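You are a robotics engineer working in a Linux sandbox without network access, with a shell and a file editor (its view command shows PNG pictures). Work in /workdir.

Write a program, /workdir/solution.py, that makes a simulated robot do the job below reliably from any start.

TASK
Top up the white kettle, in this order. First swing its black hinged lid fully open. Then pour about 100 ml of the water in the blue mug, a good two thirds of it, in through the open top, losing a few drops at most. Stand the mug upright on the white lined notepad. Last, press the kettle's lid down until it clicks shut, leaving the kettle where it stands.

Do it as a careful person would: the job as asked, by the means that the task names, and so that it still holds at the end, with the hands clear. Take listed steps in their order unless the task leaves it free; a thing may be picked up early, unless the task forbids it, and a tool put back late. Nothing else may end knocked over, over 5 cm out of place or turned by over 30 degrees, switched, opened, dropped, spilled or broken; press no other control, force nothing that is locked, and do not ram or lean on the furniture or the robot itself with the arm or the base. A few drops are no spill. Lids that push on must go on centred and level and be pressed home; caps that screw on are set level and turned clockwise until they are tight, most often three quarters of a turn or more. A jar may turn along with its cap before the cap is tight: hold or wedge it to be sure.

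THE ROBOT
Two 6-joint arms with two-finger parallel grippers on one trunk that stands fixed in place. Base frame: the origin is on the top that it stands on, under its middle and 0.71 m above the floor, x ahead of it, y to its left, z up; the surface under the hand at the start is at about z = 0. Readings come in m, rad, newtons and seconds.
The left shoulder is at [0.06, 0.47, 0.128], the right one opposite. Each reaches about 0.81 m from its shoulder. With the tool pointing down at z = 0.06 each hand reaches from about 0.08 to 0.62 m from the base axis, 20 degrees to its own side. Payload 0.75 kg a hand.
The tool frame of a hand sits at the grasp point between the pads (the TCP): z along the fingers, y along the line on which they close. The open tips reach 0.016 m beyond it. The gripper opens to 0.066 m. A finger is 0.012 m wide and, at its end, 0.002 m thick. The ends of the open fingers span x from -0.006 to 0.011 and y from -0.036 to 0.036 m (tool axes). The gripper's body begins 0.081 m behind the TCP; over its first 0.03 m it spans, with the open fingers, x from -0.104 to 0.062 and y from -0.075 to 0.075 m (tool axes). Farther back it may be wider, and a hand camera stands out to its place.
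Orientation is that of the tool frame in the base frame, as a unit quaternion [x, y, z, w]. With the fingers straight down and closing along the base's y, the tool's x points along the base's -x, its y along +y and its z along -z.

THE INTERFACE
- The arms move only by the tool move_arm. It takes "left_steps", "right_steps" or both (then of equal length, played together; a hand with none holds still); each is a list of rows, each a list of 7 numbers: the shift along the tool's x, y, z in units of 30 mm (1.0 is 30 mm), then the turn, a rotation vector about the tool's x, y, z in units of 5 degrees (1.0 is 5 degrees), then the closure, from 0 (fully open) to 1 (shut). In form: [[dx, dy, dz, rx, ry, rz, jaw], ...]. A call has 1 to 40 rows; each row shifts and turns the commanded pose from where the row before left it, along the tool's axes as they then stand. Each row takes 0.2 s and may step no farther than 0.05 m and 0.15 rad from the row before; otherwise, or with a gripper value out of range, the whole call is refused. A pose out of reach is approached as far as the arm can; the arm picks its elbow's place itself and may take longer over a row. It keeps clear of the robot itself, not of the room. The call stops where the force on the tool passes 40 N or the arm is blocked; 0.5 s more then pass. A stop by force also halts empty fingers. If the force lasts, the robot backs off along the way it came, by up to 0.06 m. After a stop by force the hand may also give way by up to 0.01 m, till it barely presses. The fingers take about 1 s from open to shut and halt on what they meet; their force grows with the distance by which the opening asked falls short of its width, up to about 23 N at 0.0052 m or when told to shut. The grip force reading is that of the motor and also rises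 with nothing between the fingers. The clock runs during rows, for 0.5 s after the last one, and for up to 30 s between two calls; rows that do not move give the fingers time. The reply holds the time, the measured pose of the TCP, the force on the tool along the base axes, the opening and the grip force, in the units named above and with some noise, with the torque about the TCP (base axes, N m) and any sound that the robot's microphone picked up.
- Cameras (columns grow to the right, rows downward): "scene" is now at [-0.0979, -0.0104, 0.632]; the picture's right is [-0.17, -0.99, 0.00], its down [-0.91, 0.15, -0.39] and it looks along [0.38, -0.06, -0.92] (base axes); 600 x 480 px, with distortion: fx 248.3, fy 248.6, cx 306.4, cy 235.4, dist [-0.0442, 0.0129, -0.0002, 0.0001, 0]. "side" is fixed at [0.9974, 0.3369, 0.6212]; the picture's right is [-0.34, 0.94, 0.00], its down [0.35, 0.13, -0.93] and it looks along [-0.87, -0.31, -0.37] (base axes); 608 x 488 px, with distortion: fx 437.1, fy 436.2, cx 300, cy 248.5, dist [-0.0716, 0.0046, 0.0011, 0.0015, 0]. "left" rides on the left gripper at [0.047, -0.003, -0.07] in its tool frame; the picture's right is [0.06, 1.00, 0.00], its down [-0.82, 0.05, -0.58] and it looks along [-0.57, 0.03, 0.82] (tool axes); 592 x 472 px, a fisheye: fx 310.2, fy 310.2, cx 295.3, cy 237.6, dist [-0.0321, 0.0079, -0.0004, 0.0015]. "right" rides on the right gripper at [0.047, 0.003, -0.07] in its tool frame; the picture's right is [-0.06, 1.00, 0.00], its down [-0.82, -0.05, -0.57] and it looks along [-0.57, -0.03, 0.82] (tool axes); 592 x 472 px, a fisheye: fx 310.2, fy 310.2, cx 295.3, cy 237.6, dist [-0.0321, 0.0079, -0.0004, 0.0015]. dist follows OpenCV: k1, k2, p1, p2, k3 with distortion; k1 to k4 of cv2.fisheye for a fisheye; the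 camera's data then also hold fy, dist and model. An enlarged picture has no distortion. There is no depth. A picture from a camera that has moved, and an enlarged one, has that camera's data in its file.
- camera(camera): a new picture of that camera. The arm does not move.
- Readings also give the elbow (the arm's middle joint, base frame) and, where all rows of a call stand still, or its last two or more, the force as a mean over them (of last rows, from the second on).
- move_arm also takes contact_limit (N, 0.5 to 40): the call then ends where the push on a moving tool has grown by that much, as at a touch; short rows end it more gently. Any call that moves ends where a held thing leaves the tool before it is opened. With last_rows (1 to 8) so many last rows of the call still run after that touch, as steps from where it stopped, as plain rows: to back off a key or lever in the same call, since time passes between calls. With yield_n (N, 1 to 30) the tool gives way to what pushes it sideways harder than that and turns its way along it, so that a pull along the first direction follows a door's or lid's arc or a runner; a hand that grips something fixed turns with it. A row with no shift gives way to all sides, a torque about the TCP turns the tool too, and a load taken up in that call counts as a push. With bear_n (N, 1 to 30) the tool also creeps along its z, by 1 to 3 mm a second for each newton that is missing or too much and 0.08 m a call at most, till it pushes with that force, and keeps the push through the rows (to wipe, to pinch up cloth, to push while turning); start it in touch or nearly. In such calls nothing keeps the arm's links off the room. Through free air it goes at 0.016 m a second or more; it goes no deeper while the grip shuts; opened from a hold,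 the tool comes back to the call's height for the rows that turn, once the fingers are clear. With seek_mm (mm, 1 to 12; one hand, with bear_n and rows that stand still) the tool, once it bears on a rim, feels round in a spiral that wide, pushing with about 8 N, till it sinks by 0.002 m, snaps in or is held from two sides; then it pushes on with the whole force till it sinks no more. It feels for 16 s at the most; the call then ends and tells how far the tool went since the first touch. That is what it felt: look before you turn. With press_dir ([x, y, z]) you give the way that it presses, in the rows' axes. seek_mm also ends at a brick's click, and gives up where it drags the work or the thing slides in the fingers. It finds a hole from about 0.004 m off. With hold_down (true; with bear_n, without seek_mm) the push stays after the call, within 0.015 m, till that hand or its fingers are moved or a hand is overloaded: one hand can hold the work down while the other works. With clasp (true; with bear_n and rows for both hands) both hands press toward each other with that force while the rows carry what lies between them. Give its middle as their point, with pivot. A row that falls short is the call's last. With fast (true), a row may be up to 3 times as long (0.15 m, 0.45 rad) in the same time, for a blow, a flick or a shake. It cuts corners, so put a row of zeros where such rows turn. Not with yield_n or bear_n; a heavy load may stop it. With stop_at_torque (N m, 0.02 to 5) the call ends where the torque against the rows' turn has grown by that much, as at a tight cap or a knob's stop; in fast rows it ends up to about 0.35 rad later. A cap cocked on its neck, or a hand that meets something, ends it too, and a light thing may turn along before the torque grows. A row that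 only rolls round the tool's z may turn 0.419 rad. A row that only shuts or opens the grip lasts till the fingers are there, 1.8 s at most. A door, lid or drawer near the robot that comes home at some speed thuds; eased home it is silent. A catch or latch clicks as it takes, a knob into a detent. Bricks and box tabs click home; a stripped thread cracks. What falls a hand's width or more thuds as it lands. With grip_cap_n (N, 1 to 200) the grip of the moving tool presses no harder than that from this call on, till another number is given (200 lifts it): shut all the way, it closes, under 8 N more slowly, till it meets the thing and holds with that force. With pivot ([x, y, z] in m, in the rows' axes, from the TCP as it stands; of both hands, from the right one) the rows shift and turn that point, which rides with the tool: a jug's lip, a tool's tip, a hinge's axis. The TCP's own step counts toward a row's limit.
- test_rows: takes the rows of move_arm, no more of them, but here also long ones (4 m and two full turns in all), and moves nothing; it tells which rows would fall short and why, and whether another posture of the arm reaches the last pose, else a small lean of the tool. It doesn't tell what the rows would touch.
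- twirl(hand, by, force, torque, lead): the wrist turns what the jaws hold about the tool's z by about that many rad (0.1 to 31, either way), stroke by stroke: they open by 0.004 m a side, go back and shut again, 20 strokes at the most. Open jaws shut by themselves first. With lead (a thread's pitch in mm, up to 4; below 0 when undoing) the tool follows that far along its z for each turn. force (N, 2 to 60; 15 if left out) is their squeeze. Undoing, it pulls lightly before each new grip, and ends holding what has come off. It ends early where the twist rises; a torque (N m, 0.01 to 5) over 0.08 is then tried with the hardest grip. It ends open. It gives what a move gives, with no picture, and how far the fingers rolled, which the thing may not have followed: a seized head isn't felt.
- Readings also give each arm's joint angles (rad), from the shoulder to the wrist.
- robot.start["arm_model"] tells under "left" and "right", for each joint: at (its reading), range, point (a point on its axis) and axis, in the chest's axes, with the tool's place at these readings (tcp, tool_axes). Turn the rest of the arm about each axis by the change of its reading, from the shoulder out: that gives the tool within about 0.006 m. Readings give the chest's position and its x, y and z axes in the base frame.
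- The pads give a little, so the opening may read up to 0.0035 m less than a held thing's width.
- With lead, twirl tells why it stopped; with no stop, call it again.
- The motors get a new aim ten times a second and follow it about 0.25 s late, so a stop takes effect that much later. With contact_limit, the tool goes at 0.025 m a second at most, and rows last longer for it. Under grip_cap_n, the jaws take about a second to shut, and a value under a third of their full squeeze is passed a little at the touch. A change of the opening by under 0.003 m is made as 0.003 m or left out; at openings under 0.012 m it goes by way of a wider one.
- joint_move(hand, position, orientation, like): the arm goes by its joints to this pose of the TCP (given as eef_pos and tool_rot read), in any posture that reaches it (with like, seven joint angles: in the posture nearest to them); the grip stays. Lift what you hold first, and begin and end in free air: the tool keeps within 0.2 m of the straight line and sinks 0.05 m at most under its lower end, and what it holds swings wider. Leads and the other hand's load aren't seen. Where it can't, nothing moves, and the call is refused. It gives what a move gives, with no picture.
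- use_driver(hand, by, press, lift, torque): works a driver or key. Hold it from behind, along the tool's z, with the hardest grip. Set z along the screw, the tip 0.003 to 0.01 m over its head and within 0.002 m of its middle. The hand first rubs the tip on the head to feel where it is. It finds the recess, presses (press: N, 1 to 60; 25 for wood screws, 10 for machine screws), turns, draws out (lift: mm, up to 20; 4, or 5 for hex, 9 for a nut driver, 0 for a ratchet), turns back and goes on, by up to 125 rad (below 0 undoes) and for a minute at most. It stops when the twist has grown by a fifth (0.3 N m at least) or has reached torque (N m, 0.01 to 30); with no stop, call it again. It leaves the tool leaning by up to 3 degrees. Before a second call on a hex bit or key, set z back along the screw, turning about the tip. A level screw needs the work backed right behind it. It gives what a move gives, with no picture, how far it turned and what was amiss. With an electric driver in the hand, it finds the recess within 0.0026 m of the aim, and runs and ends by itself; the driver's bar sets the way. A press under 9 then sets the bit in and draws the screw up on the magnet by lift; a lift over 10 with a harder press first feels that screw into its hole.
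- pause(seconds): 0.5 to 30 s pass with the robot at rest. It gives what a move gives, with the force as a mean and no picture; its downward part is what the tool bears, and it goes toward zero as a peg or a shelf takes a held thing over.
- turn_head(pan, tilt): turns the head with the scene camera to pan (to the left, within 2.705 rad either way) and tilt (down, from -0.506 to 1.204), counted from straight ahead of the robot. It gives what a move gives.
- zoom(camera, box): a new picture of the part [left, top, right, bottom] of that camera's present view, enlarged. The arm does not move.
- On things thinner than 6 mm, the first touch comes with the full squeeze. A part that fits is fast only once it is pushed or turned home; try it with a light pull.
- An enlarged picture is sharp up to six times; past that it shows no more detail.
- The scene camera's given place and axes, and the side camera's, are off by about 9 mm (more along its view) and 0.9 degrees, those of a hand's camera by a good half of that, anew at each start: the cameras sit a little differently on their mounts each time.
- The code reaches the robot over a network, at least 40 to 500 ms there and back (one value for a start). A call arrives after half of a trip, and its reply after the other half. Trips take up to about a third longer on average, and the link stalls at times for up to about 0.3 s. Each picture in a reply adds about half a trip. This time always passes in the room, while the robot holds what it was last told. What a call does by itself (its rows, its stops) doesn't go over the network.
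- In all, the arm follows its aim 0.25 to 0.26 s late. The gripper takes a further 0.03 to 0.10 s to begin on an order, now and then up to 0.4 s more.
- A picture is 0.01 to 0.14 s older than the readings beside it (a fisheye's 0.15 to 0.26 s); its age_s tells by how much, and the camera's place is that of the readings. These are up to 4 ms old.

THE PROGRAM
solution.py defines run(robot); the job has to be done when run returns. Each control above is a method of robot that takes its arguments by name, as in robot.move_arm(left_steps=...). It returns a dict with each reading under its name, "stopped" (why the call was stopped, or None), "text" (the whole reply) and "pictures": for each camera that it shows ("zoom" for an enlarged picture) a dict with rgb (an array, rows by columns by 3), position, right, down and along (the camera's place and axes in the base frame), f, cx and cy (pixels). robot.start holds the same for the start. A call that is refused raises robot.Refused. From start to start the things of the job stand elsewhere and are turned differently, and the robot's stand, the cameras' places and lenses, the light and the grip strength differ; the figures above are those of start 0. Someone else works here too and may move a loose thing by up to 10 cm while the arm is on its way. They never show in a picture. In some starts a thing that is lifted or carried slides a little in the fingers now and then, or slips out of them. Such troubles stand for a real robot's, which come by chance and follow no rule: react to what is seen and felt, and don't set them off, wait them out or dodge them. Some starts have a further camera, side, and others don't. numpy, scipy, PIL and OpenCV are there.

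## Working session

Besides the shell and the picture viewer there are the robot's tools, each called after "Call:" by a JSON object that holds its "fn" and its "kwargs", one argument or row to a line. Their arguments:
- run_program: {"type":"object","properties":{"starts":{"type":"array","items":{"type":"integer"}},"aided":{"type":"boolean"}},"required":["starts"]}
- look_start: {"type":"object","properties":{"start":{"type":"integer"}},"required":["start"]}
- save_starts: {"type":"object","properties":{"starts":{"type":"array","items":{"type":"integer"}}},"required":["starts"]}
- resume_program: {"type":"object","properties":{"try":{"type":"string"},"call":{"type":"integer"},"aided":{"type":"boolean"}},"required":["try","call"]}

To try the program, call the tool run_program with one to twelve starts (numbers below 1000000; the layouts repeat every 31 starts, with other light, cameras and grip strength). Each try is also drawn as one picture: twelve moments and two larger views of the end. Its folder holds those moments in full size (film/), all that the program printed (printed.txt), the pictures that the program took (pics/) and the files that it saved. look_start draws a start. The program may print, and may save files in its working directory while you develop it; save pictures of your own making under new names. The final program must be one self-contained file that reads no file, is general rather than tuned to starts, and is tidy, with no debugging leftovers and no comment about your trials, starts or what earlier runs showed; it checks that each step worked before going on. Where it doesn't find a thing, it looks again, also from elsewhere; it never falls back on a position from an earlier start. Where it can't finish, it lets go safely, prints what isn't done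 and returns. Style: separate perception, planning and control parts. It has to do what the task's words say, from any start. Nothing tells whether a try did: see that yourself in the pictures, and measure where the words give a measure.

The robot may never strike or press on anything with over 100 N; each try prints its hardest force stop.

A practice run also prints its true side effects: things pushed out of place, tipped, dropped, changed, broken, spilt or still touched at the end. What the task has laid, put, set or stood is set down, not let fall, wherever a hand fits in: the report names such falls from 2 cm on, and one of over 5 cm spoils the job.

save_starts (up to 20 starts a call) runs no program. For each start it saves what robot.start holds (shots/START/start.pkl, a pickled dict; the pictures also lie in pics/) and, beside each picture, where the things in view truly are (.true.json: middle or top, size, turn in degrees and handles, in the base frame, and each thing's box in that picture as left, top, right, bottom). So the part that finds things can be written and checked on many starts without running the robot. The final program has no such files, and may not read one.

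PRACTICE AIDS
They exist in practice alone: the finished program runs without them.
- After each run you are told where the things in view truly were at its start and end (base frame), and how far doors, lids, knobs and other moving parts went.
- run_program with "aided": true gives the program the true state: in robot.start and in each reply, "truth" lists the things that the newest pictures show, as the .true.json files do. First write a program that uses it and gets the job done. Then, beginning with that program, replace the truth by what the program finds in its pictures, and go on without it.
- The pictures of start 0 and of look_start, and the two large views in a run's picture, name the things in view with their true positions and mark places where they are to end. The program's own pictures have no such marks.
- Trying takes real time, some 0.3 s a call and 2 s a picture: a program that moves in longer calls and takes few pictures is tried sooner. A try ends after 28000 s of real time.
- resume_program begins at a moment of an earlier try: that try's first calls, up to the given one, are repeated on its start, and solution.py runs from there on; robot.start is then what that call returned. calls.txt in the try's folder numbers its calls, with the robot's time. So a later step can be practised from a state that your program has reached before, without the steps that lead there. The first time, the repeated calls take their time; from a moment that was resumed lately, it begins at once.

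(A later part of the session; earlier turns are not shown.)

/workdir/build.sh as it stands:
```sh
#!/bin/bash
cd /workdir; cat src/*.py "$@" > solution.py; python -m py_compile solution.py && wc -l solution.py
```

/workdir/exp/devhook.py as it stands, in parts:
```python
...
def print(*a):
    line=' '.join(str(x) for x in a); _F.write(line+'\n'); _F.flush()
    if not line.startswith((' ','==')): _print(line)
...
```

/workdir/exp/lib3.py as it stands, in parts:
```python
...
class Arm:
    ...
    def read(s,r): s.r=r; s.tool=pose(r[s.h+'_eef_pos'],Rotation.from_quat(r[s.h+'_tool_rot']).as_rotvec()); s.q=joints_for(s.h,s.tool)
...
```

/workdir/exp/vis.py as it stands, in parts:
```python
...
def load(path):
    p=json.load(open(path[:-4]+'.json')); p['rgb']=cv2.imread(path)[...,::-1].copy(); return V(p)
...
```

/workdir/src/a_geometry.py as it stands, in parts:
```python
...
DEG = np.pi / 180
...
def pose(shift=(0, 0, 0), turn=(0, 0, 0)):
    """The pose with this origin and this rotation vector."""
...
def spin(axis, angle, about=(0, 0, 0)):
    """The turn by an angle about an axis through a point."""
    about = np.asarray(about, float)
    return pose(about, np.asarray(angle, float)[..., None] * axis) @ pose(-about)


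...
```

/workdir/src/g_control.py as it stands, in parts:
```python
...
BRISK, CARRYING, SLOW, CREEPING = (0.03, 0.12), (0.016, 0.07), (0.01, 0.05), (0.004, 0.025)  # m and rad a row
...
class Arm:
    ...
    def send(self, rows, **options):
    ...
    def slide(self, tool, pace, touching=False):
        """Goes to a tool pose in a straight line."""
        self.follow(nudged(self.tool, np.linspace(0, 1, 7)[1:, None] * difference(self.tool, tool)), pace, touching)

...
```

Call:
{"fn": "run_program", "kwargs": {
  "starts": [31,32,37,46,49,40,35,36,38,59],
  "aided": true
}}

```text
start 31: the program ran to its end; ended at 183 s after 95 calls; force stops 0; side effects: none; picture: runs/023_start31/film.png
truly, at the start (base frame, m): kettle lid middle [0.209, 0.013, 0.199], turned to -0.0 degrees (shut 0.0, open 82.0); mug middle [0.137, -0.245, 0.048], turned -81.0 degrees; kettle middle [0.206, 0.041, 0.098], turned 97.0 degrees; scribble pad middle [0.319, -0.271, 0.005], turned 72.0 degrees; wooden pen tray middle [0.285, -0.5, 0.012], turned 0.0 degrees; frosted gel pen middle [0.3, 0.431, 0.004], turned -97.0 degrees; grey twin-tip pen middle [0.337, 0.506, 0.004], turned -100.0 degrees; black sign pen middle [0.357, 0.489, 0.005], turned -99.0 degrees; broad pen nib middle [0.276, 0.516, 0.004], turned to 0.0 degrees (shut 0.0, open 2.0); long double marker cap middle [0.302, 0.533, 0.006], turned 81.0 degrees; peach gel pen middle [0.346, 0.515, 0.005], turned -99.0 degrees; thick black marker middle [0.332, 0.553, 0.008], turned -97.0 degrees; white gel pen middle [0.286, 0.406, 0.004], turned -90.0 degrees; grey twin marker middle [0.324, 0.376, 0.011], turned -88.0 degrees; black double marker middle [0.367, 0.522, 0.005], turned -99.0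 degrees; white gel pen cap middle [0.34, 0.406, 0.004], turned -90.0 degrees
truly, at the end (base frame, m): kettle lid middle [0.209, 0.013, 0.199], turned to -0.0 degrees (shut 0.0, open 82.0); mug middle [0.318, -0.283, 0.058], turned -100.0 degrees; kettle middle [0.206, 0.041, 0.098], turned 97.0 degrees; scribble pad middle [0.319, -0.271, 0.005], turned 73.0 degrees; frosted gel pen middle [0.3, 0.431, 0.004], turned -97.0 degrees; grey twin-tip pen middle [0.337, 0.506, 0.004], turned -100.0 degrees; black sign pen middle [0.357, 0.489, 0.005], turned -99.0 degrees; long double marker cap middle [0.302, 0.533, 0.006], turned 81.0 degrees; wooden pen tray middle [0.285, -0.5, 0.012], turned 0.0 degrees; peach gel pen middle [0.346, 0.515, 0.005], turned -99.0 degrees; white gel pen middle [0.286, 0.406, 0.004], turned -90.0 degrees; grey twin marker middle [0.324, 0.376, 0.011], turned -88.0 degrees; thick black marker middle [0.332, 0.553, 0.008], turned -97.0 degrees; black double marker middle [0.367, 0.522, 0.005], turned -99.0 degrees; short grey twin marker cap middle [0.26, 0.374, 0.011], turned 92.0 degrees; black charcoal pencil middle [0.308, 0.391, 0.004], turned -88.0 degrees
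truly, parts that move: kettle lid turns from 0 (shut) to 82 (open) degrees: -0 at the start, -0 to 82 on the way, -0 at the end; broad pen nib turns from 0 (shut) to 2 (open) degrees: 0 at the start, 0 to 0 on the way, 0 at the end; kettle switch turns from 0 (shut) to 14 (open) degrees: -0 at the start, -0 to -0 on the way, 0 at the end; right table drawer slides from 0 (shut) to 280 (open) mm: 0 at the start, 0 to 0 on the way, 0 at the end
poured about 99 of 136 ml
Done.
clock 180.9 cpu 36.82922611

start 32: the program ran to its end; ended at 276 s after 145 calls; force stops 0; side effects: none; picture: runs/023_start32/film.png
truly, at the start (base frame, m): kettle lid middle [0.318, 0.019, 0.199], turned to -0.0 degrees (shut 0.0, open 82.0); mug middle [0.065, -0.261, 0.048], turned 174.0 degrees; kettle middle [0.309, -0.008, 0.098], turned -108.0 degrees; scribble pad middle [0.256, -0.26, 0.005], turned 163.0 degrees; wooden pen tray middle [0.285, -0.5, 0.012], turned 0.0 degrees; frosted gel pen middle [0.3, 0.431, 0.004], turned -97.0 degrees; grey twin-tip pen middle [0.337, 0.506, 0.004], turned -100.0 degrees; black sign pen middle [0.357, 0.489, 0.005], turned -99.0 degrees; broad pen nib middle [0.276, 0.516, 0.004], turned to 0.0 degrees (shut 0.0, open 2.0); long double marker cap middle [0.302, 0.533, 0.006], turned 81.0 degrees; peach gel pen middle [0.346, 0.515, 0.005], turned -99.0 degrees; thick black marker middle [0.332, 0.553, 0.008], turned -97.0 degrees; white gel pen middle [0.286, 0.406, 0.004], turned -90.0 degrees; grey twin marker middle [0.324, 0.376, 0.011], turned -88.0 degrees; black double marker middle [0.367, 0.522, 0.005], turned -99.0 degrees; white gel pen cap middle [0.34, 0.406, 0.004], turned -90.0 degrees
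truly, at the end (base frame, m): kettle lid middle [0.318, 0.019, 0.199], turned to -0.0 degrees (shut 0.0, open 82.0); mug middle [0.271, -0.248, 0.058], turned 18.0 degrees; kettle middle [0.309, -0.008, 0.098], turned -108.0 degrees; scribble pad middle [0.256, -0.26, 0.005], turned 163.0 degrees; wooden pen tray middle [0.285, -0.5, 0.012], turned 0.0 degrees; frosted gel pen middle [0.3, 0.431, 0.004], turned -97.0 degrees; black sign pen middle [0.357, 0.489, 0.005], turned -99.0 degrees; grey twin-tip pen middle [0.337, 0.506, 0.004], turned -100.0 degrees; grey twin marker middle [0.324, 0.376, 0.011], turned -88.0 degrees; broad pen nib middle [0.276, 0.516, 0.004], turned to 0.0 degrees (shut 0.0, open 2.0); white gel pen middle [0.286, 0.406, 0.004], turned -90.0 degrees; long double marker cap middle [0.302, 0.533, 0.006], turned 81.0 degrees; peach gel pen middle [0.346, 0.515, 0.005], turned -99.0 degrees; white gel pen cap middle [0.34, 0.406, 0.004], turned -90.0 degrees; short grey twin marker cap middle [0.26, 0.374, 0.011], turned 92.0 degrees; black charcoal pencil middle [0.308, 0.391, 0.004], turned -88.0 degrees
truly, parts that move: kettle lid turns from 0 (shut) to 82 (open) degrees: -0 at the start, -0 to 82 on the way, -0 at the end; broad pen nib turns from 0 (shut) to 2 (open) degrees: 0 at the start, 0 to 0 on the way, 0 at the end; kettle switch turns from 0 (shut) to 14 (open) degrees: -0 at the start, -0 to -0 on the way, 0 at the end; right table drawer slides from 0 (shut) to 280 (open) mm: 0 at the start, 0 to 0 on the way, 0 at the end
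poured about 99 of 136 ml
Done.
clock 274.2 cpu 53.599429646

start 37: the program ran to its end; ended at 183 s after 99 calls; force stops 0; side effects: none; picture: runs/023_start37/film.png
truly, at the start (base frame, m): kettle lid middle [0.422, -0.02, 0.199], turned to -0.0 degrees (shut 0.0, open 82.0); mug middle [0.086, -0.187, 0.048], turned -89.0 degrees; kettle middle [0.444, -0.003, 0.098], turned 39.0 degrees; scribble pad middle [0.351, -0.276, 0.005], turned 116.0 degrees; thick black marker middle [0.332, 0.503, 0.008], turned -97.0 degrees; long double marker cap middle [0.302, 0.483, 0.006], turned 81.0 degrees; broad pen nib middle [0.276, 0.466, 0.004], turned to 0.0 degrees (shut 0.0, open 2.0); grey twin-tip pen middle [0.337, 0.456, 0.004], turned -100.0 degrees; peach gel pen middle [0.346, 0.465, 0.005], turned -99.0 degrees; black sign pen middle [0.357, 0.439, 0.005], turned -99.0 degrees; black double marker middle [0.367, 0.472, 0.005], turned -99.0 degrees; black brush pen middle [0.373, 0.484, 0.005], turned -98.0 degrees; olive gel pen middle [0.333, 0.529, 0.004], turned -94.0 degrees; wooden pen tray middle [0.285, -0.55, 0.012], turned 0.0 degrees; frosted gel pen middle [0.3, 0.381, 0.004], turned -97.0 degrees; grey rollerball pen middle [0.334, 0.565, 0.005], turned -92.0 degrees
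truly, at the end (base frame, m): kettle lid middle [0.421, -0.02, 0.199], turned to -0.0 degrees (shut 0.0, open 82.0); mug middle [0.358, -0.259, 0.058], turned 98.0 degrees; kettle middle [0.443, -0.003, 0.098], turned 38.0 degrees; scribble pad middle [0.351, -0.276, 0.005], turned 116.0 degrees; thick black marker middle [0.332, 0.503, 0.008], turned -97.0 degrees; long double marker cap middle [0.302, 0.483, 0.006], turned 81.0 degrees; grey twin-tip pen middle [0.337, 0.456, 0.004], turned -100.0 degrees; broad pen nib middle [0.276, 0.466, 0.004], turned to 0.0 degrees (shut 0.0, open 2.0); peach gel pen middle [0.346, 0.465, 0.005], turned -99.0 degrees; black sign pen middle [0.357, 0.439, 0.005], turned -99.0 degrees; black double marker middle [0.367, 0.472, 0.005], turned -99.0 degrees; black brush pen middle [0.373, 0.484, 0.005], turned -98.0 degrees; olive gel pen middle [0.333, 0.529, 0.004], turned -94.0 degrees; frosted gel pen middle [0.3, 0.381, 0.004], turned -97.0 degrees; aqua click pen middle [0.399, 0.506, 0.005], turned -104.0 degrees; grey rollerball pen middle [0.334, 0.565, 0.005], turned -92.0 degrees
truly, parts that move: kettle lid turns from 0 (shut) to 82 (open) degrees: -0 at the start, -0 to 82 on the way, -0 at the end; broad pen nib turns from 0 (shut) to 2 (open) degrees: 0 at the start, 0 to 0 on the way, 0 at the end; kettle switch turns from 0 (shut) to 14 (open) degrees: -0 at the start, -0 to -0 on the way, 0 at the end; right table drawer slides from 0 (shut) to 280 (open) mm: 0 at the start, 0 to 0 on the way, 0 at the end
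poured about 104 of 138 ml
Done.
clock 181.4 cpu 32.81938588

start 46: the program ran to its end; ended at 221 s after 122 calls; force stops 0; side effects: none; picture: runs/023_start46/film.png
truly, at the start (base frame, m): kettle lid middle [0.38, 0.08, 0.199], turned to -0.0 degrees (shut 0.0, open 82.0); mug middle [0.144, 0.015, 0.048], turned 96.0 degrees; kettle middle [0.407, 0.07, 0.098], turned -20.0 degrees; scribble pad middle [0.39, -0.256, 0.005], turned -1.0 degrees; grey twin marker middle [0.324, 0.426, 0.011], turned -88.0 degrees; wooden pen tray middle [0.285, -0.45, 0.012], turned 0.0 degrees; short grey twin marker cap middle [0.26, 0.424, 0.011], turned 92.0 degrees; frosted gel pen middle [0.3, 0.481, 0.004], turned -97.0 degrees; blue gel pen middle [0.29, 0.414, 0.009], turned -89.0 degrees; white gel pen middle [0.286, 0.456, 0.004], turned -90.0 degrees; long grey twin marker cap middle [0.363, 0.427, 0.012], turned -88.0 degrees; black charcoal pencil middle [0.308, 0.441, 0.004], turned -88.0 degrees; red twin marker middle [0.323, 0.432, 0.005], turned -88.0 degrees; white gel pen cap middle [0.34, 0.456, 0.004], turned -90.0 degrees; blue gel pen cap middle [0.35, 0.416, 0.009], turned -89.0 degrees; red gel pen middle [0.293, 0.42, 0.004], turned -88.0 degrees
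truly, at the end (base frame, m): kettle lid middle [0.379, 0.081, 0.199], turned to -0.0 degrees (shut 0.0, open 82.0); mug middle [0.397, -0.235, 0.058], turned 81.0 degrees; kettle middle [0.406, 0.071, 0.098], turned -19.0 degrees; scribble pad middle [0.39, -0.256, 0.005], turned -1.0 degrees; wooden pen tray middle [0.285, -0.45, 0.012], turned 0.0 degrees; grey twin marker middle [0.324, 0.426, 0.011], turned -88.0 degrees; short grey twin marker cap middle [0.26, 0.424, 0.011], turned 92.0 degrees; blue gel pen middle [0.29, 0.414, 0.009], turned -89.0 degrees; frosted gel pen middle [0.3, 0.481, 0.004], turned -97.0 degrees; white gel pen middle [0.286, 0.456, 0.004], turned -90.0 degrees; long grey twin marker cap middle [0.363, 0.427, 0.012], turned -88.0 degrees; black charcoal pencil middle [0.308, 0.441, 0.004], turned -88.0 degrees; red twin marker middle [0.323, 0.432, 0.005], turned -88.0 degrees; white gel pen cap middle [0.34, 0.456, 0.004], turned -90.0 degrees; blue gel pen cap middle [0.35, 0.416, 0.009], turned -89.0 degrees; red gel pen middle [0.293, 0.42, 0.004], turned -88.0 degrees
truly, parts that move: kettle lid turns from 0 (shut) to 82 (open) degrees: -0 at the start, -0 to 82 on the way, -0 at the end; kettle switch turns from 0 (shut) to 14 (open) degrees: -0 at the start, -0 to -0 on the way, 0 at the end; right table drawer slides from 0 (shut) to 280 (open) mm: 0 at the start, 0 to 0 on the way, 0 at the end
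poured about 98 of 135 ml
Done.
clock 219.7 cpu 42.829102197

start 49: the program ran to its end; ended at 191 s after 97 calls; force stops 0; side effects: none; picture: runs/023_start49/film.png
truly, at the start (base frame, m): kettle lid middle [0.293, -0.059, 0.199], turned to -0.0 degrees (shut 0.0, open 82.0); mug middle [0.101, -0.148, 0.048], turned -124.0 degrees; kettle middle [0.294, -0.031, 0.098], turned 89.0 degrees; scribble pad middle [0.367, -0.27, 0.005], turned 169.0 degrees; thick black marker middle [0.332, 0.503, 0.008], turned -97.0 degrees; long double marker cap middle [0.302, 0.483, 0.006], turned 81.0 degrees; broad pen nib middle [0.276, 0.466, 0.004], turned to 0.0 degrees (shut 0.0, open 2.0); grey twin-tip pen middle [0.337, 0.456, 0.004], turned -100.0 degrees; peach gel pen middle [0.346, 0.465, 0.005], turned -99.0 degrees; black sign pen middle [0.357, 0.439, 0.005], turned -99.0 degrees; black double marker middle [0.367, 0.472, 0.005], turned -99.0 degrees; black brush pen middle [0.373, 0.484, 0.005], turned -98.0 degrees; olive gel pen middle [0.333, 0.529, 0.004], turned -94.0 degrees; frosted gel pen middle [0.3, 0.381, 0.004], turned -97.0 degrees; grey rollerball pen middle [0.334, 0.565, 0.005], turned -92.0 degrees; aqua click pen middle [0.399, 0.506, 0.005], turned -104.0 degrees
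truly, at the end (base frame, m): kettle lid middle [0.292, -0.059, 0.199], turned to -0.0 degrees (shut 0.0, open 82.0); mug middle [0.379, -0.28, 0.058], turned -39.0 degrees; kettle middle [0.293, -0.031, 0.098], turned 89.0 degrees; scribble pad middle [0.367, -0.27, 0.005], turned 169.0 degrees; long double marker cap middle [0.302, 0.483, 0.006], turned 81.0 degrees; thick black marker middle [0.332, 0.503, 0.008], turned -97.0 degrees; grey twin-tip pen middle [0.337, 0.456, 0.004], turned -100.0 degrees; peach gel pen middle [0.346, 0.465, 0.005], turned -99.0 degrees; black sign pen middle [0.357, 0.439, 0.005], turned -99.0 degrees; black double marker middle [0.367, 0.472, 0.005], turned -99.0 degrees; olive gel pen middle [0.333, 0.529, 0.004], turned -94.0 degrees; black brush pen middle [0.373, 0.484, 0.005], turned -98.0 degrees; frosted gel pen middle [0.3, 0.381, 0.004], turned -97.0 degrees; wooden pen tray middle [0.285, -0.55, 0.012], turned 0.0 degrees; grey rollerball pen middle [0.334, 0.565, 0.005], turned -92.0 degrees; aqua click pen middle [0.399, 0.506, 0.005], turned -104.0 degrees
truly, parts that move: kettle lid turns from 0 (shut) to 82 (open) degrees: -0 at the start, -0 to 82 on the way, -0 at the end; broad pen nib turns from 0 (shut) to 2 (open) degrees: 0 at the start, 0 to 0 on the way, 0 at the end; kettle switch turns from 0 (shut) to 14 (open) degrees: -0 at the start, -0 to -0 on the way, 0 at the end; right table drawer slides from 0 (shut) to 280 (open) mm: 0 at the start, 0 to 0 on the way, 0 at the end
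poured about 101 of 136 ml
Done.
clock 189.9 cpu 37.659238053

start 40: the program ran to its end; ended at 260 s after 142 calls; force stops 0; side effects: none; picture: runs/023_start40/film.png
truly, at the start (base frame, m): kettle lid middle [0.445, 0.039, 0.199], turned to -0.0 degrees (shut 0.0, open 82.0); mug middle [0.107, -0.168, 0.048], turned 157.0 degrees; kettle middle [0.453, 0.012, 0.098], turned -72.0 degrees; scribble pad middle [0.329, -0.28, 0.005], turned 42.0 degrees; thick black marker middle [0.332, 0.503, 0.008], turned -97.0 degrees; long double marker cap middle [0.302, 0.483, 0.006], turned 81.0 degrees; broad pen nib middle [0.276, 0.466, 0.004], turned to 0.0 degrees (shut 0.0, open 2.0); grey twin-tip pen middle [0.337, 0.456, 0.004], turned -100.0 degrees; peach gel pen middle [0.346, 0.465, 0.005], turned -99.0 degrees; black double marker middle [0.367, 0.472, 0.005], turned -99.0 degrees; black sign pen middle [0.357, 0.439, 0.005], turned -99.0 degrees; olive gel pen middle [0.333, 0.529, 0.004], turned -94.0 degrees; black brush pen middle [0.373, 0.484, 0.005], turned -98.0 degrees; wooden pen tray middle [0.285, -0.55, 0.012], turned 0.0 degrees; grey rollerball pen middle [0.334, 0.565, 0.005], turned -92.0 degrees; frosted gel pen middle [0.3, 0.381, 0.004], turned -97.0 degrees
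truly, at the end (base frame, m): kettle lid middle [0.444, 0.038, 0.199], turned to -0.0 degrees (shut 0.0, open 82.0); mug middle [0.338, -0.29, 0.058], turned -61.0 degrees; kettle middle [0.452, 0.011, 0.098], turned -72.0 degrees; scribble pad middle [0.329, -0.28, 0.005], turned 42.0 degrees; wooden pen tray middle [0.285, -0.55, 0.012], turned 0.0 degrees; long double marker cap middle [0.302, 0.483, 0.006], turned 81.0 degrees; thick black marker middle [0.332, 0.503, 0.008], turned -97.0 degrees; broad pen nib middle [0.276, 0.466, 0.004], turned to 0.0 degrees (shut 0.0, open 2.0); grey twin-tip pen middle [0.337, 0.456, 0.004], turned -100.0 degrees; peach gel pen middle [0.346, 0.465, 0.005], turned -99.0 degrees; black sign pen middle [0.357, 0.439, 0.005], turned -99.0 degrees; black double marker middle [0.367, 0.472, 0.005], turned -99.0 degrees; black brush pen middle [0.373, 0.484, 0.005], turned -98.0 degrees; olive gel pen middle [0.333, 0.529, 0.004], turned -94.0 degrees; frosted gel pen middle [0.3, 0.381, 0.004], turned -97.0 degrees; grey rollerball pen middle [0.334, 0.565, 0.005], turned -92.0 degrees
truly, parts that move: kettle lid turns from 0 (shut) to 82 (open) degrees: -0 at the start, -0 to 82 on the way, -0 at the end; broad pen nib turns from 0 (shut) to 2 (open) degrees: 0 at the start, 0 to 0 on the way, 0 at the end; kettle switch turns from 0 (shut) to 14 (open) degrees: -0 at the start, -0 to -0 on the way, 0 at the end; right table drawer slides from 0 (shut) to 280 (open) mm: 0 at the start, 0 to 0 on the way, 0 at the end
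poured about 105 of 137 ml
Done.
clock 258.0 cpu 44.438571395

start 35: the program ran to its end; ended at 196 s after 95 calls; force stops 0; side effects: none; picture: runs/023_start35/film.png
truly, at the start (base frame, m): kettle lid middle [0.231, 0.014, 0.199], turned to -0.0 degrees (shut 0.0, open 82.0); mug middle [0.018, -0.126, 0.048], turned 91.0 degrees; kettle middle [0.254, -0.002, 0.098], turned -36.0 degrees; scribble pad middle [0.225, -0.301, 0.005], turned 5.0 degrees; grey twin marker middle [0.324, 0.426, 0.011], turned -88.0 degrees; wooden pen tray middle [0.285, -0.45, 0.012], turned 0.0 degrees; short grey twin marker cap middle [0.26, 0.424, 0.011], turned 92.0 degrees; blue gel pen middle [0.29, 0.414, 0.009], turned -89.0 degrees; frosted gel pen middle [0.3, 0.481, 0.004], turned -97.0 degrees; long grey twin marker cap middle [0.363, 0.427, 0.012], turned -88.0 degrees; white gel pen middle [0.286, 0.456, 0.004], turned -90.0 degrees; black charcoal pencil middle [0.308, 0.441, 0.004], turned -88.0 degrees; red twin marker middle [0.323, 0.432, 0.005], turned -88.0 degrees; white gel pen cap middle [0.34, 0.456, 0.004], turned -90.0 degrees; blue gel pen cap middle [0.35, 0.416, 0.009], turned -89.0 degrees; red gel pen middle [0.293, 0.42, 0.004], turned -88.0 degrees
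truly, at the end (base frame, m): kettle lid middle [0.231, 0.013, 0.199], turned to -0.0 degrees (shut 0.0, open 82.0); mug middle [0.219, -0.289, 0.058], turned 140.0 degrees; kettle middle [0.253, -0.004, 0.098], turned -37.0 degrees; scribble pad middle [0.225, -0.301, 0.005], turned 5.0 degrees; grey twin marker middle [0.324, 0.426, 0.011], turned -88.0 degrees; short grey twin marker cap middle [0.26, 0.424, 0.011], turned 92.0 degrees; wooden pen tray middle [0.285, -0.45, 0.012], turned 0.0 degrees; blue gel pen middle [0.29, 0.414, 0.009], turned -89.0 degrees; frosted gel pen middle [0.3, 0.481, 0.004], turned -97.0 degrees; long grey twin marker cap middle [0.363, 0.427, 0.012], turned -88.0 degrees; white gel pen middle [0.286, 0.456, 0.004], turned -90.0 degrees; black charcoal pencil middle [0.308, 0.441, 0.004], turned -88.0 degrees; red twin marker middle [0.323, 0.432, 0.005], turned -88.0 degrees; white gel pen cap middle [0.34, 0.456, 0.004], turned -90.0 degrees; blue gel pen cap middle [0.35, 0.416, 0.009], turned -89.0 degrees; red gel pen middle [0.293, 0.42, 0.004], turned -88.0 degrees
truly, parts that move: kettle lid turns from 0 (shut) to 82 (open) degrees: -0 at the start, -0 to 81.9 on the way, -0 at the end; kettle switch turns from 0 (shut) to 14 (open) degrees: -0 at the start, -0 to -0 on the way, 0 at the end; right table drawer slides from 0 (shut) to 280 (open) mm: 0 at the start, 0 to 0 on the way, 0 at the end
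poured about 101 of 136 ml
Done.
clock 194.0 cpu 35.250716706

start 36: the program ran to its end; ended at 197 s after 98 calls; force stops 0; side effects: none; picture: runs/023_start36/film.png
truly, at the start (base frame, m): kettle lid middle [0.343, 0.036, 0.199], turned to -0.0 degrees (shut 0.0, open 82.0); mug middle [0.005, -0.117, 0.048], turned 160.0 degrees; kettle middle [0.315, 0.042, 0.098], turned 170.0 degrees; scribble pad middle [0.217, -0.314, 0.005], turned -14.0 degrees; long double marker cap middle [0.302, 0.483, 0.006], turned 81.0 degrees; thick black marker middle [0.332, 0.503, 0.008], turned -97.0 degrees; broad pen nib middle [0.276, 0.466, 0.004], turned to 0.0 degrees (shut 0.0, open 2.0); grey twin-tip pen middle [0.337, 0.456, 0.004], turned -100.0 degrees; peach gel pen middle [0.346, 0.465, 0.005], turned -99.0 degrees; black sign pen middle [0.357, 0.439, 0.005], turned -99.0 degrees; black double marker middle [0.367, 0.472, 0.005], turned -99.0 degrees; black brush pen middle [0.373, 0.484, 0.005], turned -98.0 degrees; olive gel pen middle [0.333, 0.529, 0.004], turned -94.0 degrees; wooden pen tray middle [0.285, -0.55, 0.012], turned 0.0 degrees; frosted gel pen middle [0.3, 0.381, 0.004], turned -97.0 degrees; grey rollerball pen middle [0.334, 0.565, 0.005], turned -92.0 degrees
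truly, at the end (base frame, m): kettle lid middle [0.341, 0.037, 0.199], turned to -0.0 degrees (shut 0.0, open 82.0); mug middle [0.216, -0.293, 0.058], turned 80.0 degrees; kettle middle [0.314, 0.043, 0.098], turned 169.0 degrees; scribble pad middle [0.217, -0.314, 0.005], turned -14.0 degrees; thick black marker middle [0.332, 0.503, 0.008], turned -97.0 degrees; long double marker cap middle [0.302, 0.483, 0.006], turned 81.0 degrees; grey twin-tip pen middle [0.337, 0.456, 0.004], turned -100.0 degrees; broad pen nib middle [0.276, 0.466, 0.004], turned to 0.0 degrees (shut 0.0, open 2.0); peach gel pen middle [0.346, 0.465, 0.005], turned -99.0 degrees; black double marker middle [0.367, 0.472, 0.005], turned -99.0 degrees; black sign pen middle [0.357, 0.439, 0.005], turned -99.0 degrees; olive gel pen middle [0.333, 0.529, 0.004], turned -94.0 degrees; black brush pen middle [0.373, 0.484, 0.005], turned -98.0 degrees; wooden pen tray middle [0.285, -0.55, 0.012], turned 0.0 degrees; grey rollerball pen middle [0.334, 0.565, 0.005], turned -92.0 degrees; aqua click pen middle [0.399, 0.506, 0.005], turned -104.0 degrees
truly, parts that move: kettle lid turns from 0 (shut) to 82 (open) degrees: -0 at the start, -0 to 82 on the way, -0 at the end; broad pen nib turns from 0 (shut) to 2 (open) degrees: 0 at the start, 0 to 0 on the way, 0 at the end; kettle switch turns from 0 (shut) to 14 (open) degrees: -0 at the start, -0 to -0 on the way, 0 at the end; right table drawer slides from 0 (shut) to 280 (open) mm: 0 at the start, 0 to 0 on the way, 0 at the end
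poured about 101 of 137 ml
Done.
clock 194.5 cpu 34.539263951

start 38: the program ran to its end; ended at 202 s after 96 calls; force stops 0; side effects: none; picture: runs/023_start38/film.png
truly, at the start (base frame, m): kettle lid middle [0.277, 0.0, 0.199], turned to -0.0 degrees (shut 0.0, open 82.0); mug middle [0.032, -0.201, 0.048], turned 47.0 degrees; kettle middle [0.286, 0.027, 0.098], turned 72.0 degrees; scribble pad middle [0.273, -0.331, 0.005], turned 158.0 degrees; thick black marker middle [0.332, 0.503, 0.008], turned -97.0 degrees; long double marker cap middle [0.302, 0.483, 0.006], turned 81.0 degrees; broad pen nib middle [0.276, 0.466, 0.004], turned to 0.0 degrees (shut 0.0, open 2.0); grey twin-tip pen middle [0.337, 0.456, 0.004], turned -100.0 degrees; peach gel pen middle [0.346, 0.465, 0.005], turned -99.0 degrees; black sign pen middle [0.357, 0.439, 0.005], turned -99.0 degrees; black double marker middle [0.367, 0.472, 0.005], turned -99.0 degrees; black brush pen middle [0.373, 0.484, 0.005], turned -98.0 degrees; olive gel pen middle [0.333, 0.529, 0.004], turned -94.0 degrees; wooden pen tray middle [0.285, -0.55, 0.012], turned 0.0 degrees; frosted gel pen middle [0.3, 0.381, 0.004], turned -97.0 degrees; grey rollerball pen middle [0.334, 0.565, 0.005], turned -92.0 degrees
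truly, at the end (base frame, m): kettle lid middle [0.276, 0.001, 0.199], turned to -0.0 degrees (shut 0.0, open 82.0); mug middle [0.257, -0.334, 0.058], turned -140.0 degrees; kettle middle [0.285, 0.027, 0.098], turned 71.0 degrees; scribble pad middle [0.273, -0.331, 0.005], turned 158.0 degrees; thick black marker middle [0.332, 0.503, 0.008], turned -97.0 degrees; long double marker cap middle [0.302, 0.483, 0.006], turned 81.0 degrees; grey twin-tip pen middle [0.337, 0.456, 0.004], turned -100.0 degrees; peach gel pen middle [0.346, 0.465, 0.005], turned -99.0 degrees; black sign pen middle [0.357, 0.439, 0.005], turned -99.0 degrees; black double marker middle [0.367, 0.472, 0.005], turned -99.0 degrees; olive gel pen middle [0.333, 0.529, 0.004], turned -94.0 degrees; black brush pen middle [0.373, 0.484, 0.005], turned -98.0 degrees; wooden pen tray middle [0.285, -0.55, 0.012], turned 0.0 degrees; grey rollerball pen middle [0.334, 0.565, 0.005], turned -92.0 degrees; frosted gel pen middle [0.3, 0.381, 0.004], turned -97.0 degrees; aqua click pen middle [0.399, 0.506, 0.005], turned -104.0 degrees
truly, parts that move: kettle lid turns from 0 (shut) to 82 (open) degrees: -0 at the start, -0 to 82 on the way, -0 at the end; broad pen nib turns from 0 (shut) to 2 (open) degrees: 0 at the start, 0 to 0 on the way, 0 at the end; kettle switch turns from 0 (shut) to 14 (open) degrees: -0 at the start, -0 to -0 on the way, 0 at the end; right table drawer slides from 0 (shut) to 280 (open) mm: 0 at the start, 0 to 0 on the way, 0 at the end
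poured about 100 of 136 ml
Done.
clock 199.0 cpu 35.600322288

start 59: the program ran to its end; ended at 301 s after 149 calls; force stops 0; side effects: none; picture: runs/023_start59/film.png
truly, at the start (base frame, m): kettle lid middle [0.239, 0.084, 0.199], turned to -0.0 degrees (shut 0.0, open 82.0); mug middle [0.15, -0.154, 0.048], turned 5.0 degrees; kettle middle [0.211, 0.083, 0.098], turned -176.0 degrees; scribble pad middle [0.416, -0.241, 0.005], turned 114.0 degrees; grey twin marker middle [0.324, 0.426, 0.011], turned -88.0 degrees; wooden pen tray middle [0.285, -0.45, 0.012], turned 0.0 degrees; short grey twin marker cap middle [0.26, 0.424, 0.011], turned 92.0 degrees; frosted gel pen middle [0.3, 0.481, 0.004], turned -97.0 degrees; blue gel pen middle [0.29, 0.414, 0.009], turned -89.0 degrees; white gel pen middle [0.286, 0.456, 0.004], turned -90.0 degrees; long grey twin marker cap middle [0.363, 0.427, 0.012], turned -88.0 degrees; black charcoal pencil middle [0.308, 0.441, 0.004], turned -88.0 degrees; red twin marker middle [0.323, 0.432, 0.005], turned -88.0 degrees; white gel pen cap middle [0.34, 0.456, 0.004], turned -90.0 degrees; blue gel pen cap middle [0.35, 0.416, 0.009], turned -89.0 degrees; red gel pen middle [0.293, 0.42, 0.004], turned -88.0 degrees
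truly, at the end (base frame, m): kettle lid middle [0.239, 0.084, 0.199], turned to -0.0 degrees (shut 0.0, open 82.0); mug middle [0.398, -0.233, 0.058], turned 162.0 degrees; kettle middle [0.211, 0.083, 0.098], turned -176.0 degrees; scribble pad middle [0.416, -0.241, 0.005], turned 114.0 degrees; grey twin marker middle [0.324, 0.426, 0.011], turned -88.0 degrees; short grey twin marker cap middle [0.26, 0.424, 0.011], turned 92.0 degrees; frosted gel pen middle [0.3, 0.481, 0.004], turned -97.0 degrees; blue gel pen middle [0.29, 0.414, 0.009], turned -89.0 degrees; long grey twin marker cap middle [0.363, 0.427, 0.012], turned -88.0 degrees; white gel pen middle [0.286, 0.456, 0.004], turned -90.0 degrees; black charcoal pencil middle [0.308, 0.441, 0.004], turned -88.0 degrees; red twin marker middle [0.323, 0.432, 0.005], turned -88.0 degrees; white gel pen cap middle [0.34, 0.456, 0.004], turned -90.0 degrees; wooden pen tray middle [0.285, -0.45, 0.012], turned 0.0 degrees; blue gel pen cap middle [0.35, 0.416, 0.009], turned -89.0 degrees; red gel pen middle [0.293, 0.42, 0.004], turned -88.0 degrees
truly, parts that move: kettle lid turns from 0 (shut) to 82 (open) degrees: -0 at the start, -0 to 81.8 on the way, -0 at the end; kettle switch turns from 0 (shut) to 14 (open) degrees: -0 at the start, -0 to -0 on the way, 0 at the end; right table drawer slides from 0 (shut) to 280 (open) mm: 0 at the start, 0 to 0 on the way, 0 at the end
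poured about 100 of 135 ml
Done.
clock 299.2 cpu 64.271275086
```

```bash
cd /workdir; export OMP_NUM_THREADS=1; cat > exp/t_moved.py <<'E'
import glob,pickle,numpy as np,sys,re
for f in sorted(sum([glob.glob(f'runs/{a}*/log.pkl') for a in sys.argv[1:]],[])):
    L=pickle.load(open(f,'rb')); o=''
    for name in ('mug','kettle','scribble pad'):
        P=[]
        for e in L:
            if name=='mug' and e['holder']: break
            if name in e['truth']: P.append(e['truth'][name]['centre'])
        if P: o+=f" {name} {np.abs(np.array(P)-P[0]).max()*1000:.0f}"
    t=open(f[:-3]+'txt').read()
    print(f[5:-8],o,'| z',' '.join(str(round(float(z))) for z in re.findall(r'grip r\S+ z(\S+)',t)),'| NO',t.count(' NO '))
E
python exp/t_moved.py 019 020 023
```

```text
019_start10  mug 0 kettle 0 scribble pad 0 | z 77 77 77 77 76 77 | NO 0
019_start2  mug 0 kettle 0 scribble pad 0 | z 79 103 104 75 76 76 81 81 81 85 78 78 78 | NO 0
019_start4  mug 0 kettle 1 scribble pad 0 | z 77 77 77 77 77 77 77 | NO 0
019_start5  mug 0 kettle 2 scribble pad 0 | z 78 78 78 78 78 82 82 | NO 0
019_start7  mug 0 kettle 1 scribble pad 0 | z 78 79 78 78 78 78 78 | NO 4
019_start9  mug 0 kettle 1 scribble pad 0 | z 76 77 77 77 78 77 77 76 77 77 78 79 79 | NO 0
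020_start10  mug 0 kettle 1 scribble pad 0 | z 78 79 79 79 78 78 78 | NO 0
020_start11  mug 0 kettle 0 scribble pad 0 | z 77 80 80 80 83 84 84 | NO 0
020_start12  mug 0 kettle 1 scribble pad 0 | z 78 79 79 80 80 85 85 | NO 4
020_start13  mug 0 kettle 1 scribble pad 0 | z 78 78 78 83 82 83 88 | NO 0
020_start14  mug 0 kettle 0 scribble pad 0 | z 77 | NO 5
020_start16  mug 0 kettle 0 scribble pad 0 | z 78 78 78 79 79 79 79 79 79 79 77 78 78 | NO 1
020_start17  mug 0 kettle 1 scribble pad 0 | z 78 79 78 78 78 78 78 78 78 | NO 29
020_start19  mug 0 kettle 0 scribble pad 0 | z 77 77 77 76 76 76 80 85 90 94 77 77 77 | NO 2
020_start20  mug 0 kettle 0 scribble pad 0 | z 77 | NO 5
020_start21  mug 0 kettle 1 scribble pad 0 | z 77 77 77 77 77 77 77 76 77 78 78 78 79 79 | NO 2
023_start31  mug 0 kettle 0 scribble pad 0 | z 69 69 69 69 69 69 69 | NO 1
023_start32  mug 0 kettle 0 scribble pad 0 | z 69 69 70 68 68 68 67 67 68 68 68 68 68 | NO 0
023_start35  mug 0 kettle 2 scribble pad 0 | z 68 68 68 68 67 68 68 | NO 0
023_start36  mug 0 kettle 1 scribble pad 0 | z 68 68 68 67 67 68 68 | NO 0
023_start37  mug 0 kettle 1 scribble pad 0 | z 67 67 68 67 67 68 68 | NO 0
023_start38  mug 0 kettle 1 scribble pad 0 | z 69 69 69 69 69 69 69 | NO 2
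023_start40  mug 0 kettle 1 scribble pad 0 | z 68 68 68 69 69 69 69 68 69 69 70 70 70 | NO 0
023_start46  mug 0 kettle 2 scribble pad 0 | z 71 71 71 70 70 71 71 68 68 68 | NO 0
023_start49  mug 0 kettle 1 scribble pad 0 | z 70 70 70 70 70 70 70 | NO 0
023_start59  mug 0 kettle 0 scribble pad 0 | z 69 69 69 69 69 69 69 69 69 71 68 68 71 | NO 0
```

View /workdir/runs/023_start32/film.png

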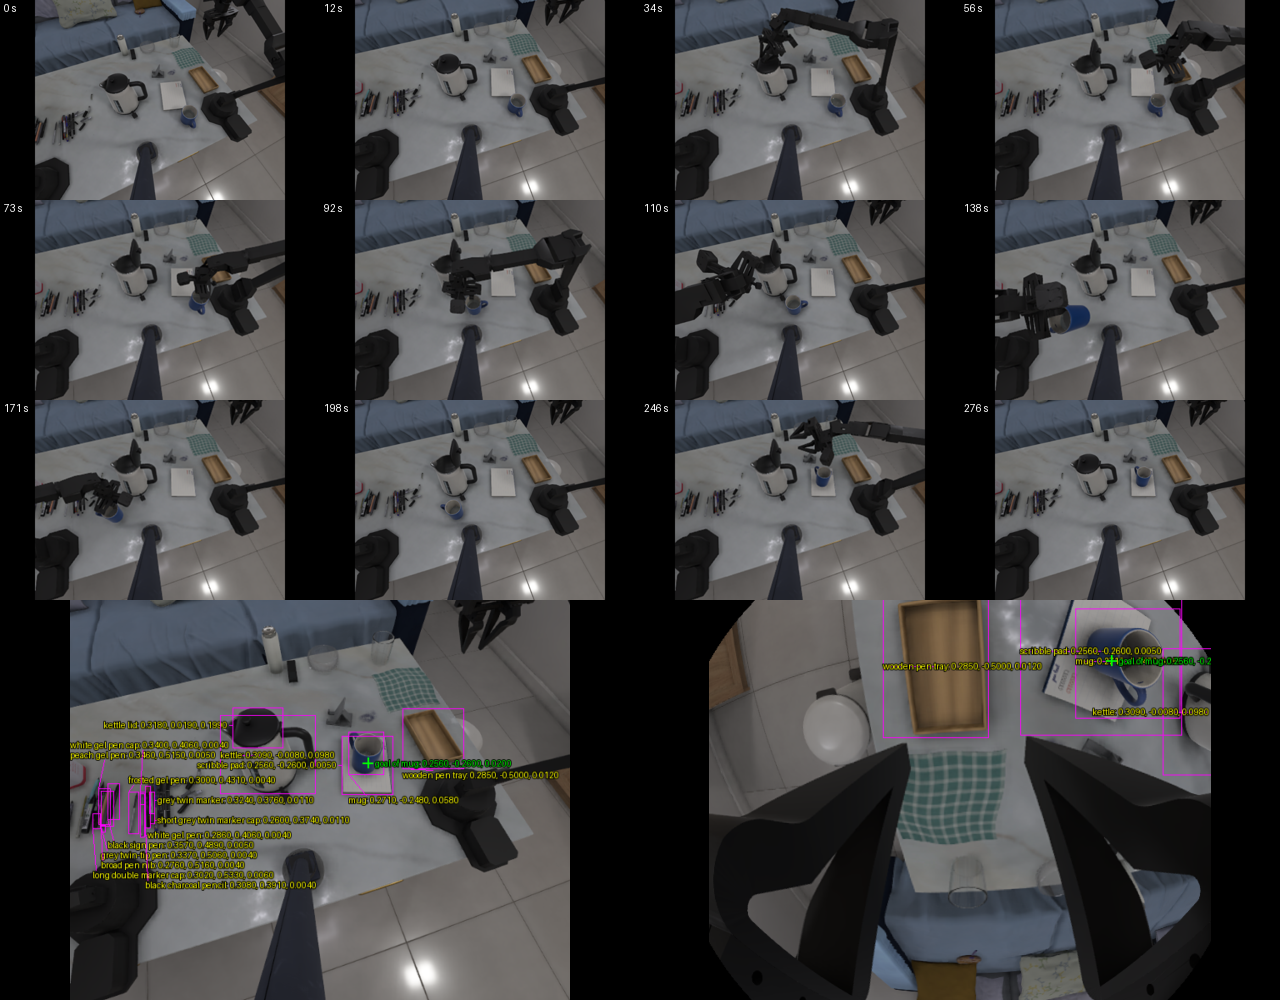

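```bash
cd /workdir; cat > exp/inject.py <<'E'

# ---------------- fault injection (development only) ----------------
_KINDS={(0.206,0.041):'mug_late',(0.444,-0.003):'pad',(0.294,-0.031):'kettle_knob',(0.254,-0.002):'drop',(0.315,0.042):'regrip',(0.286,0.027):'kettle_pour',(0.407,0.07):'mug_early'}
def _shift(job,name,d,yaw):
    S=job.survey; S.anchors[name]=pose(d)@S.anchors[name]@spin(Z,yaw*DEG); print('INJECT',name,d,yaw)
def _once(cls,name,cond,act):
    f=getattr(cls,name); done=[]
    def g(s,*a,**k):
        if not done and cond(s,*a,**k): done.append(1); act(s,*a,**k)
        return f(s,*a,**k)
    g.__name__=name; setattr(cls,name,g)
_run2=run
def run(robot):
    c=[t for t in robot.start['truth'] if t['name']=='kettle'][0]['centre']
    kind=_KINDS[min(_KINDS,key=lambda k:np.hypot(k[0]-c[0],k[1]-c[1]))]; print('kind',kind)
    if kind=='mug_late': _once(Job,'close_in',lambda s,a,n,g:n=='mug',lambda s,*a:_shift(s,'mug',[0.07,-0.03,0],20))
    if kind=='mug_early': _once(Job,'take_mug',lambda s,*a:True,lambda s,*a:_shift(s,'mug',[0.03,0.09,0],-30))
    if kind=='pad': _once(Job,'set_down',lambda s,*a:True,lambda s,*a:_shift(s,'pad',[-0.08,0.03,0],15))
    if kind=='kettle_knob': _once(Job,'close_in',lambda s,a,n,g:n=='kettle',lambda s,*a:_shift(s,'kettle',[0.02,0.07,0],15))
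    if kind=='kettle_pour': _once(Job,'tip',lambda s,*a:True,lambda s,*a:_shift(s,'kettle',[0.0,-0.06,0],0))
    if kind=='regrip':
        hw=holds_well; seen=[]
        def fake(g): seen.append(1); return hw(g) and len(seen)!=2
        globals()['holds_well']=fake
    if kind=='drop':
        def drop(s,arm):
            print('INJECT drop'); arm.robot.move_arm(**{arm.hand+'_steps':[[0,0,0,0,0,0,0.8]]*3}); arm.send(np.array([[0,0,-0.5,0,0,0]]*0+[[0,0,0,0,0,0]]*4))
        def drop2(s,arm):
            print('INJECT drop'); arm.slide(pose(0.012*Z)@arm.tool,SLOW); arm.robot.move_arm(**{arm.hand+'_steps':[[0,0,0,0,0,0,0.8]]*3}); arm.send(np.zeros((4,6)))
        _once(Job,'check_hold',lambda s,*a:True,drop2)
    _run2(robot)
E
./build.sh exp/devhook.py exp/inject.py
```

```text
2023 solution.py
```

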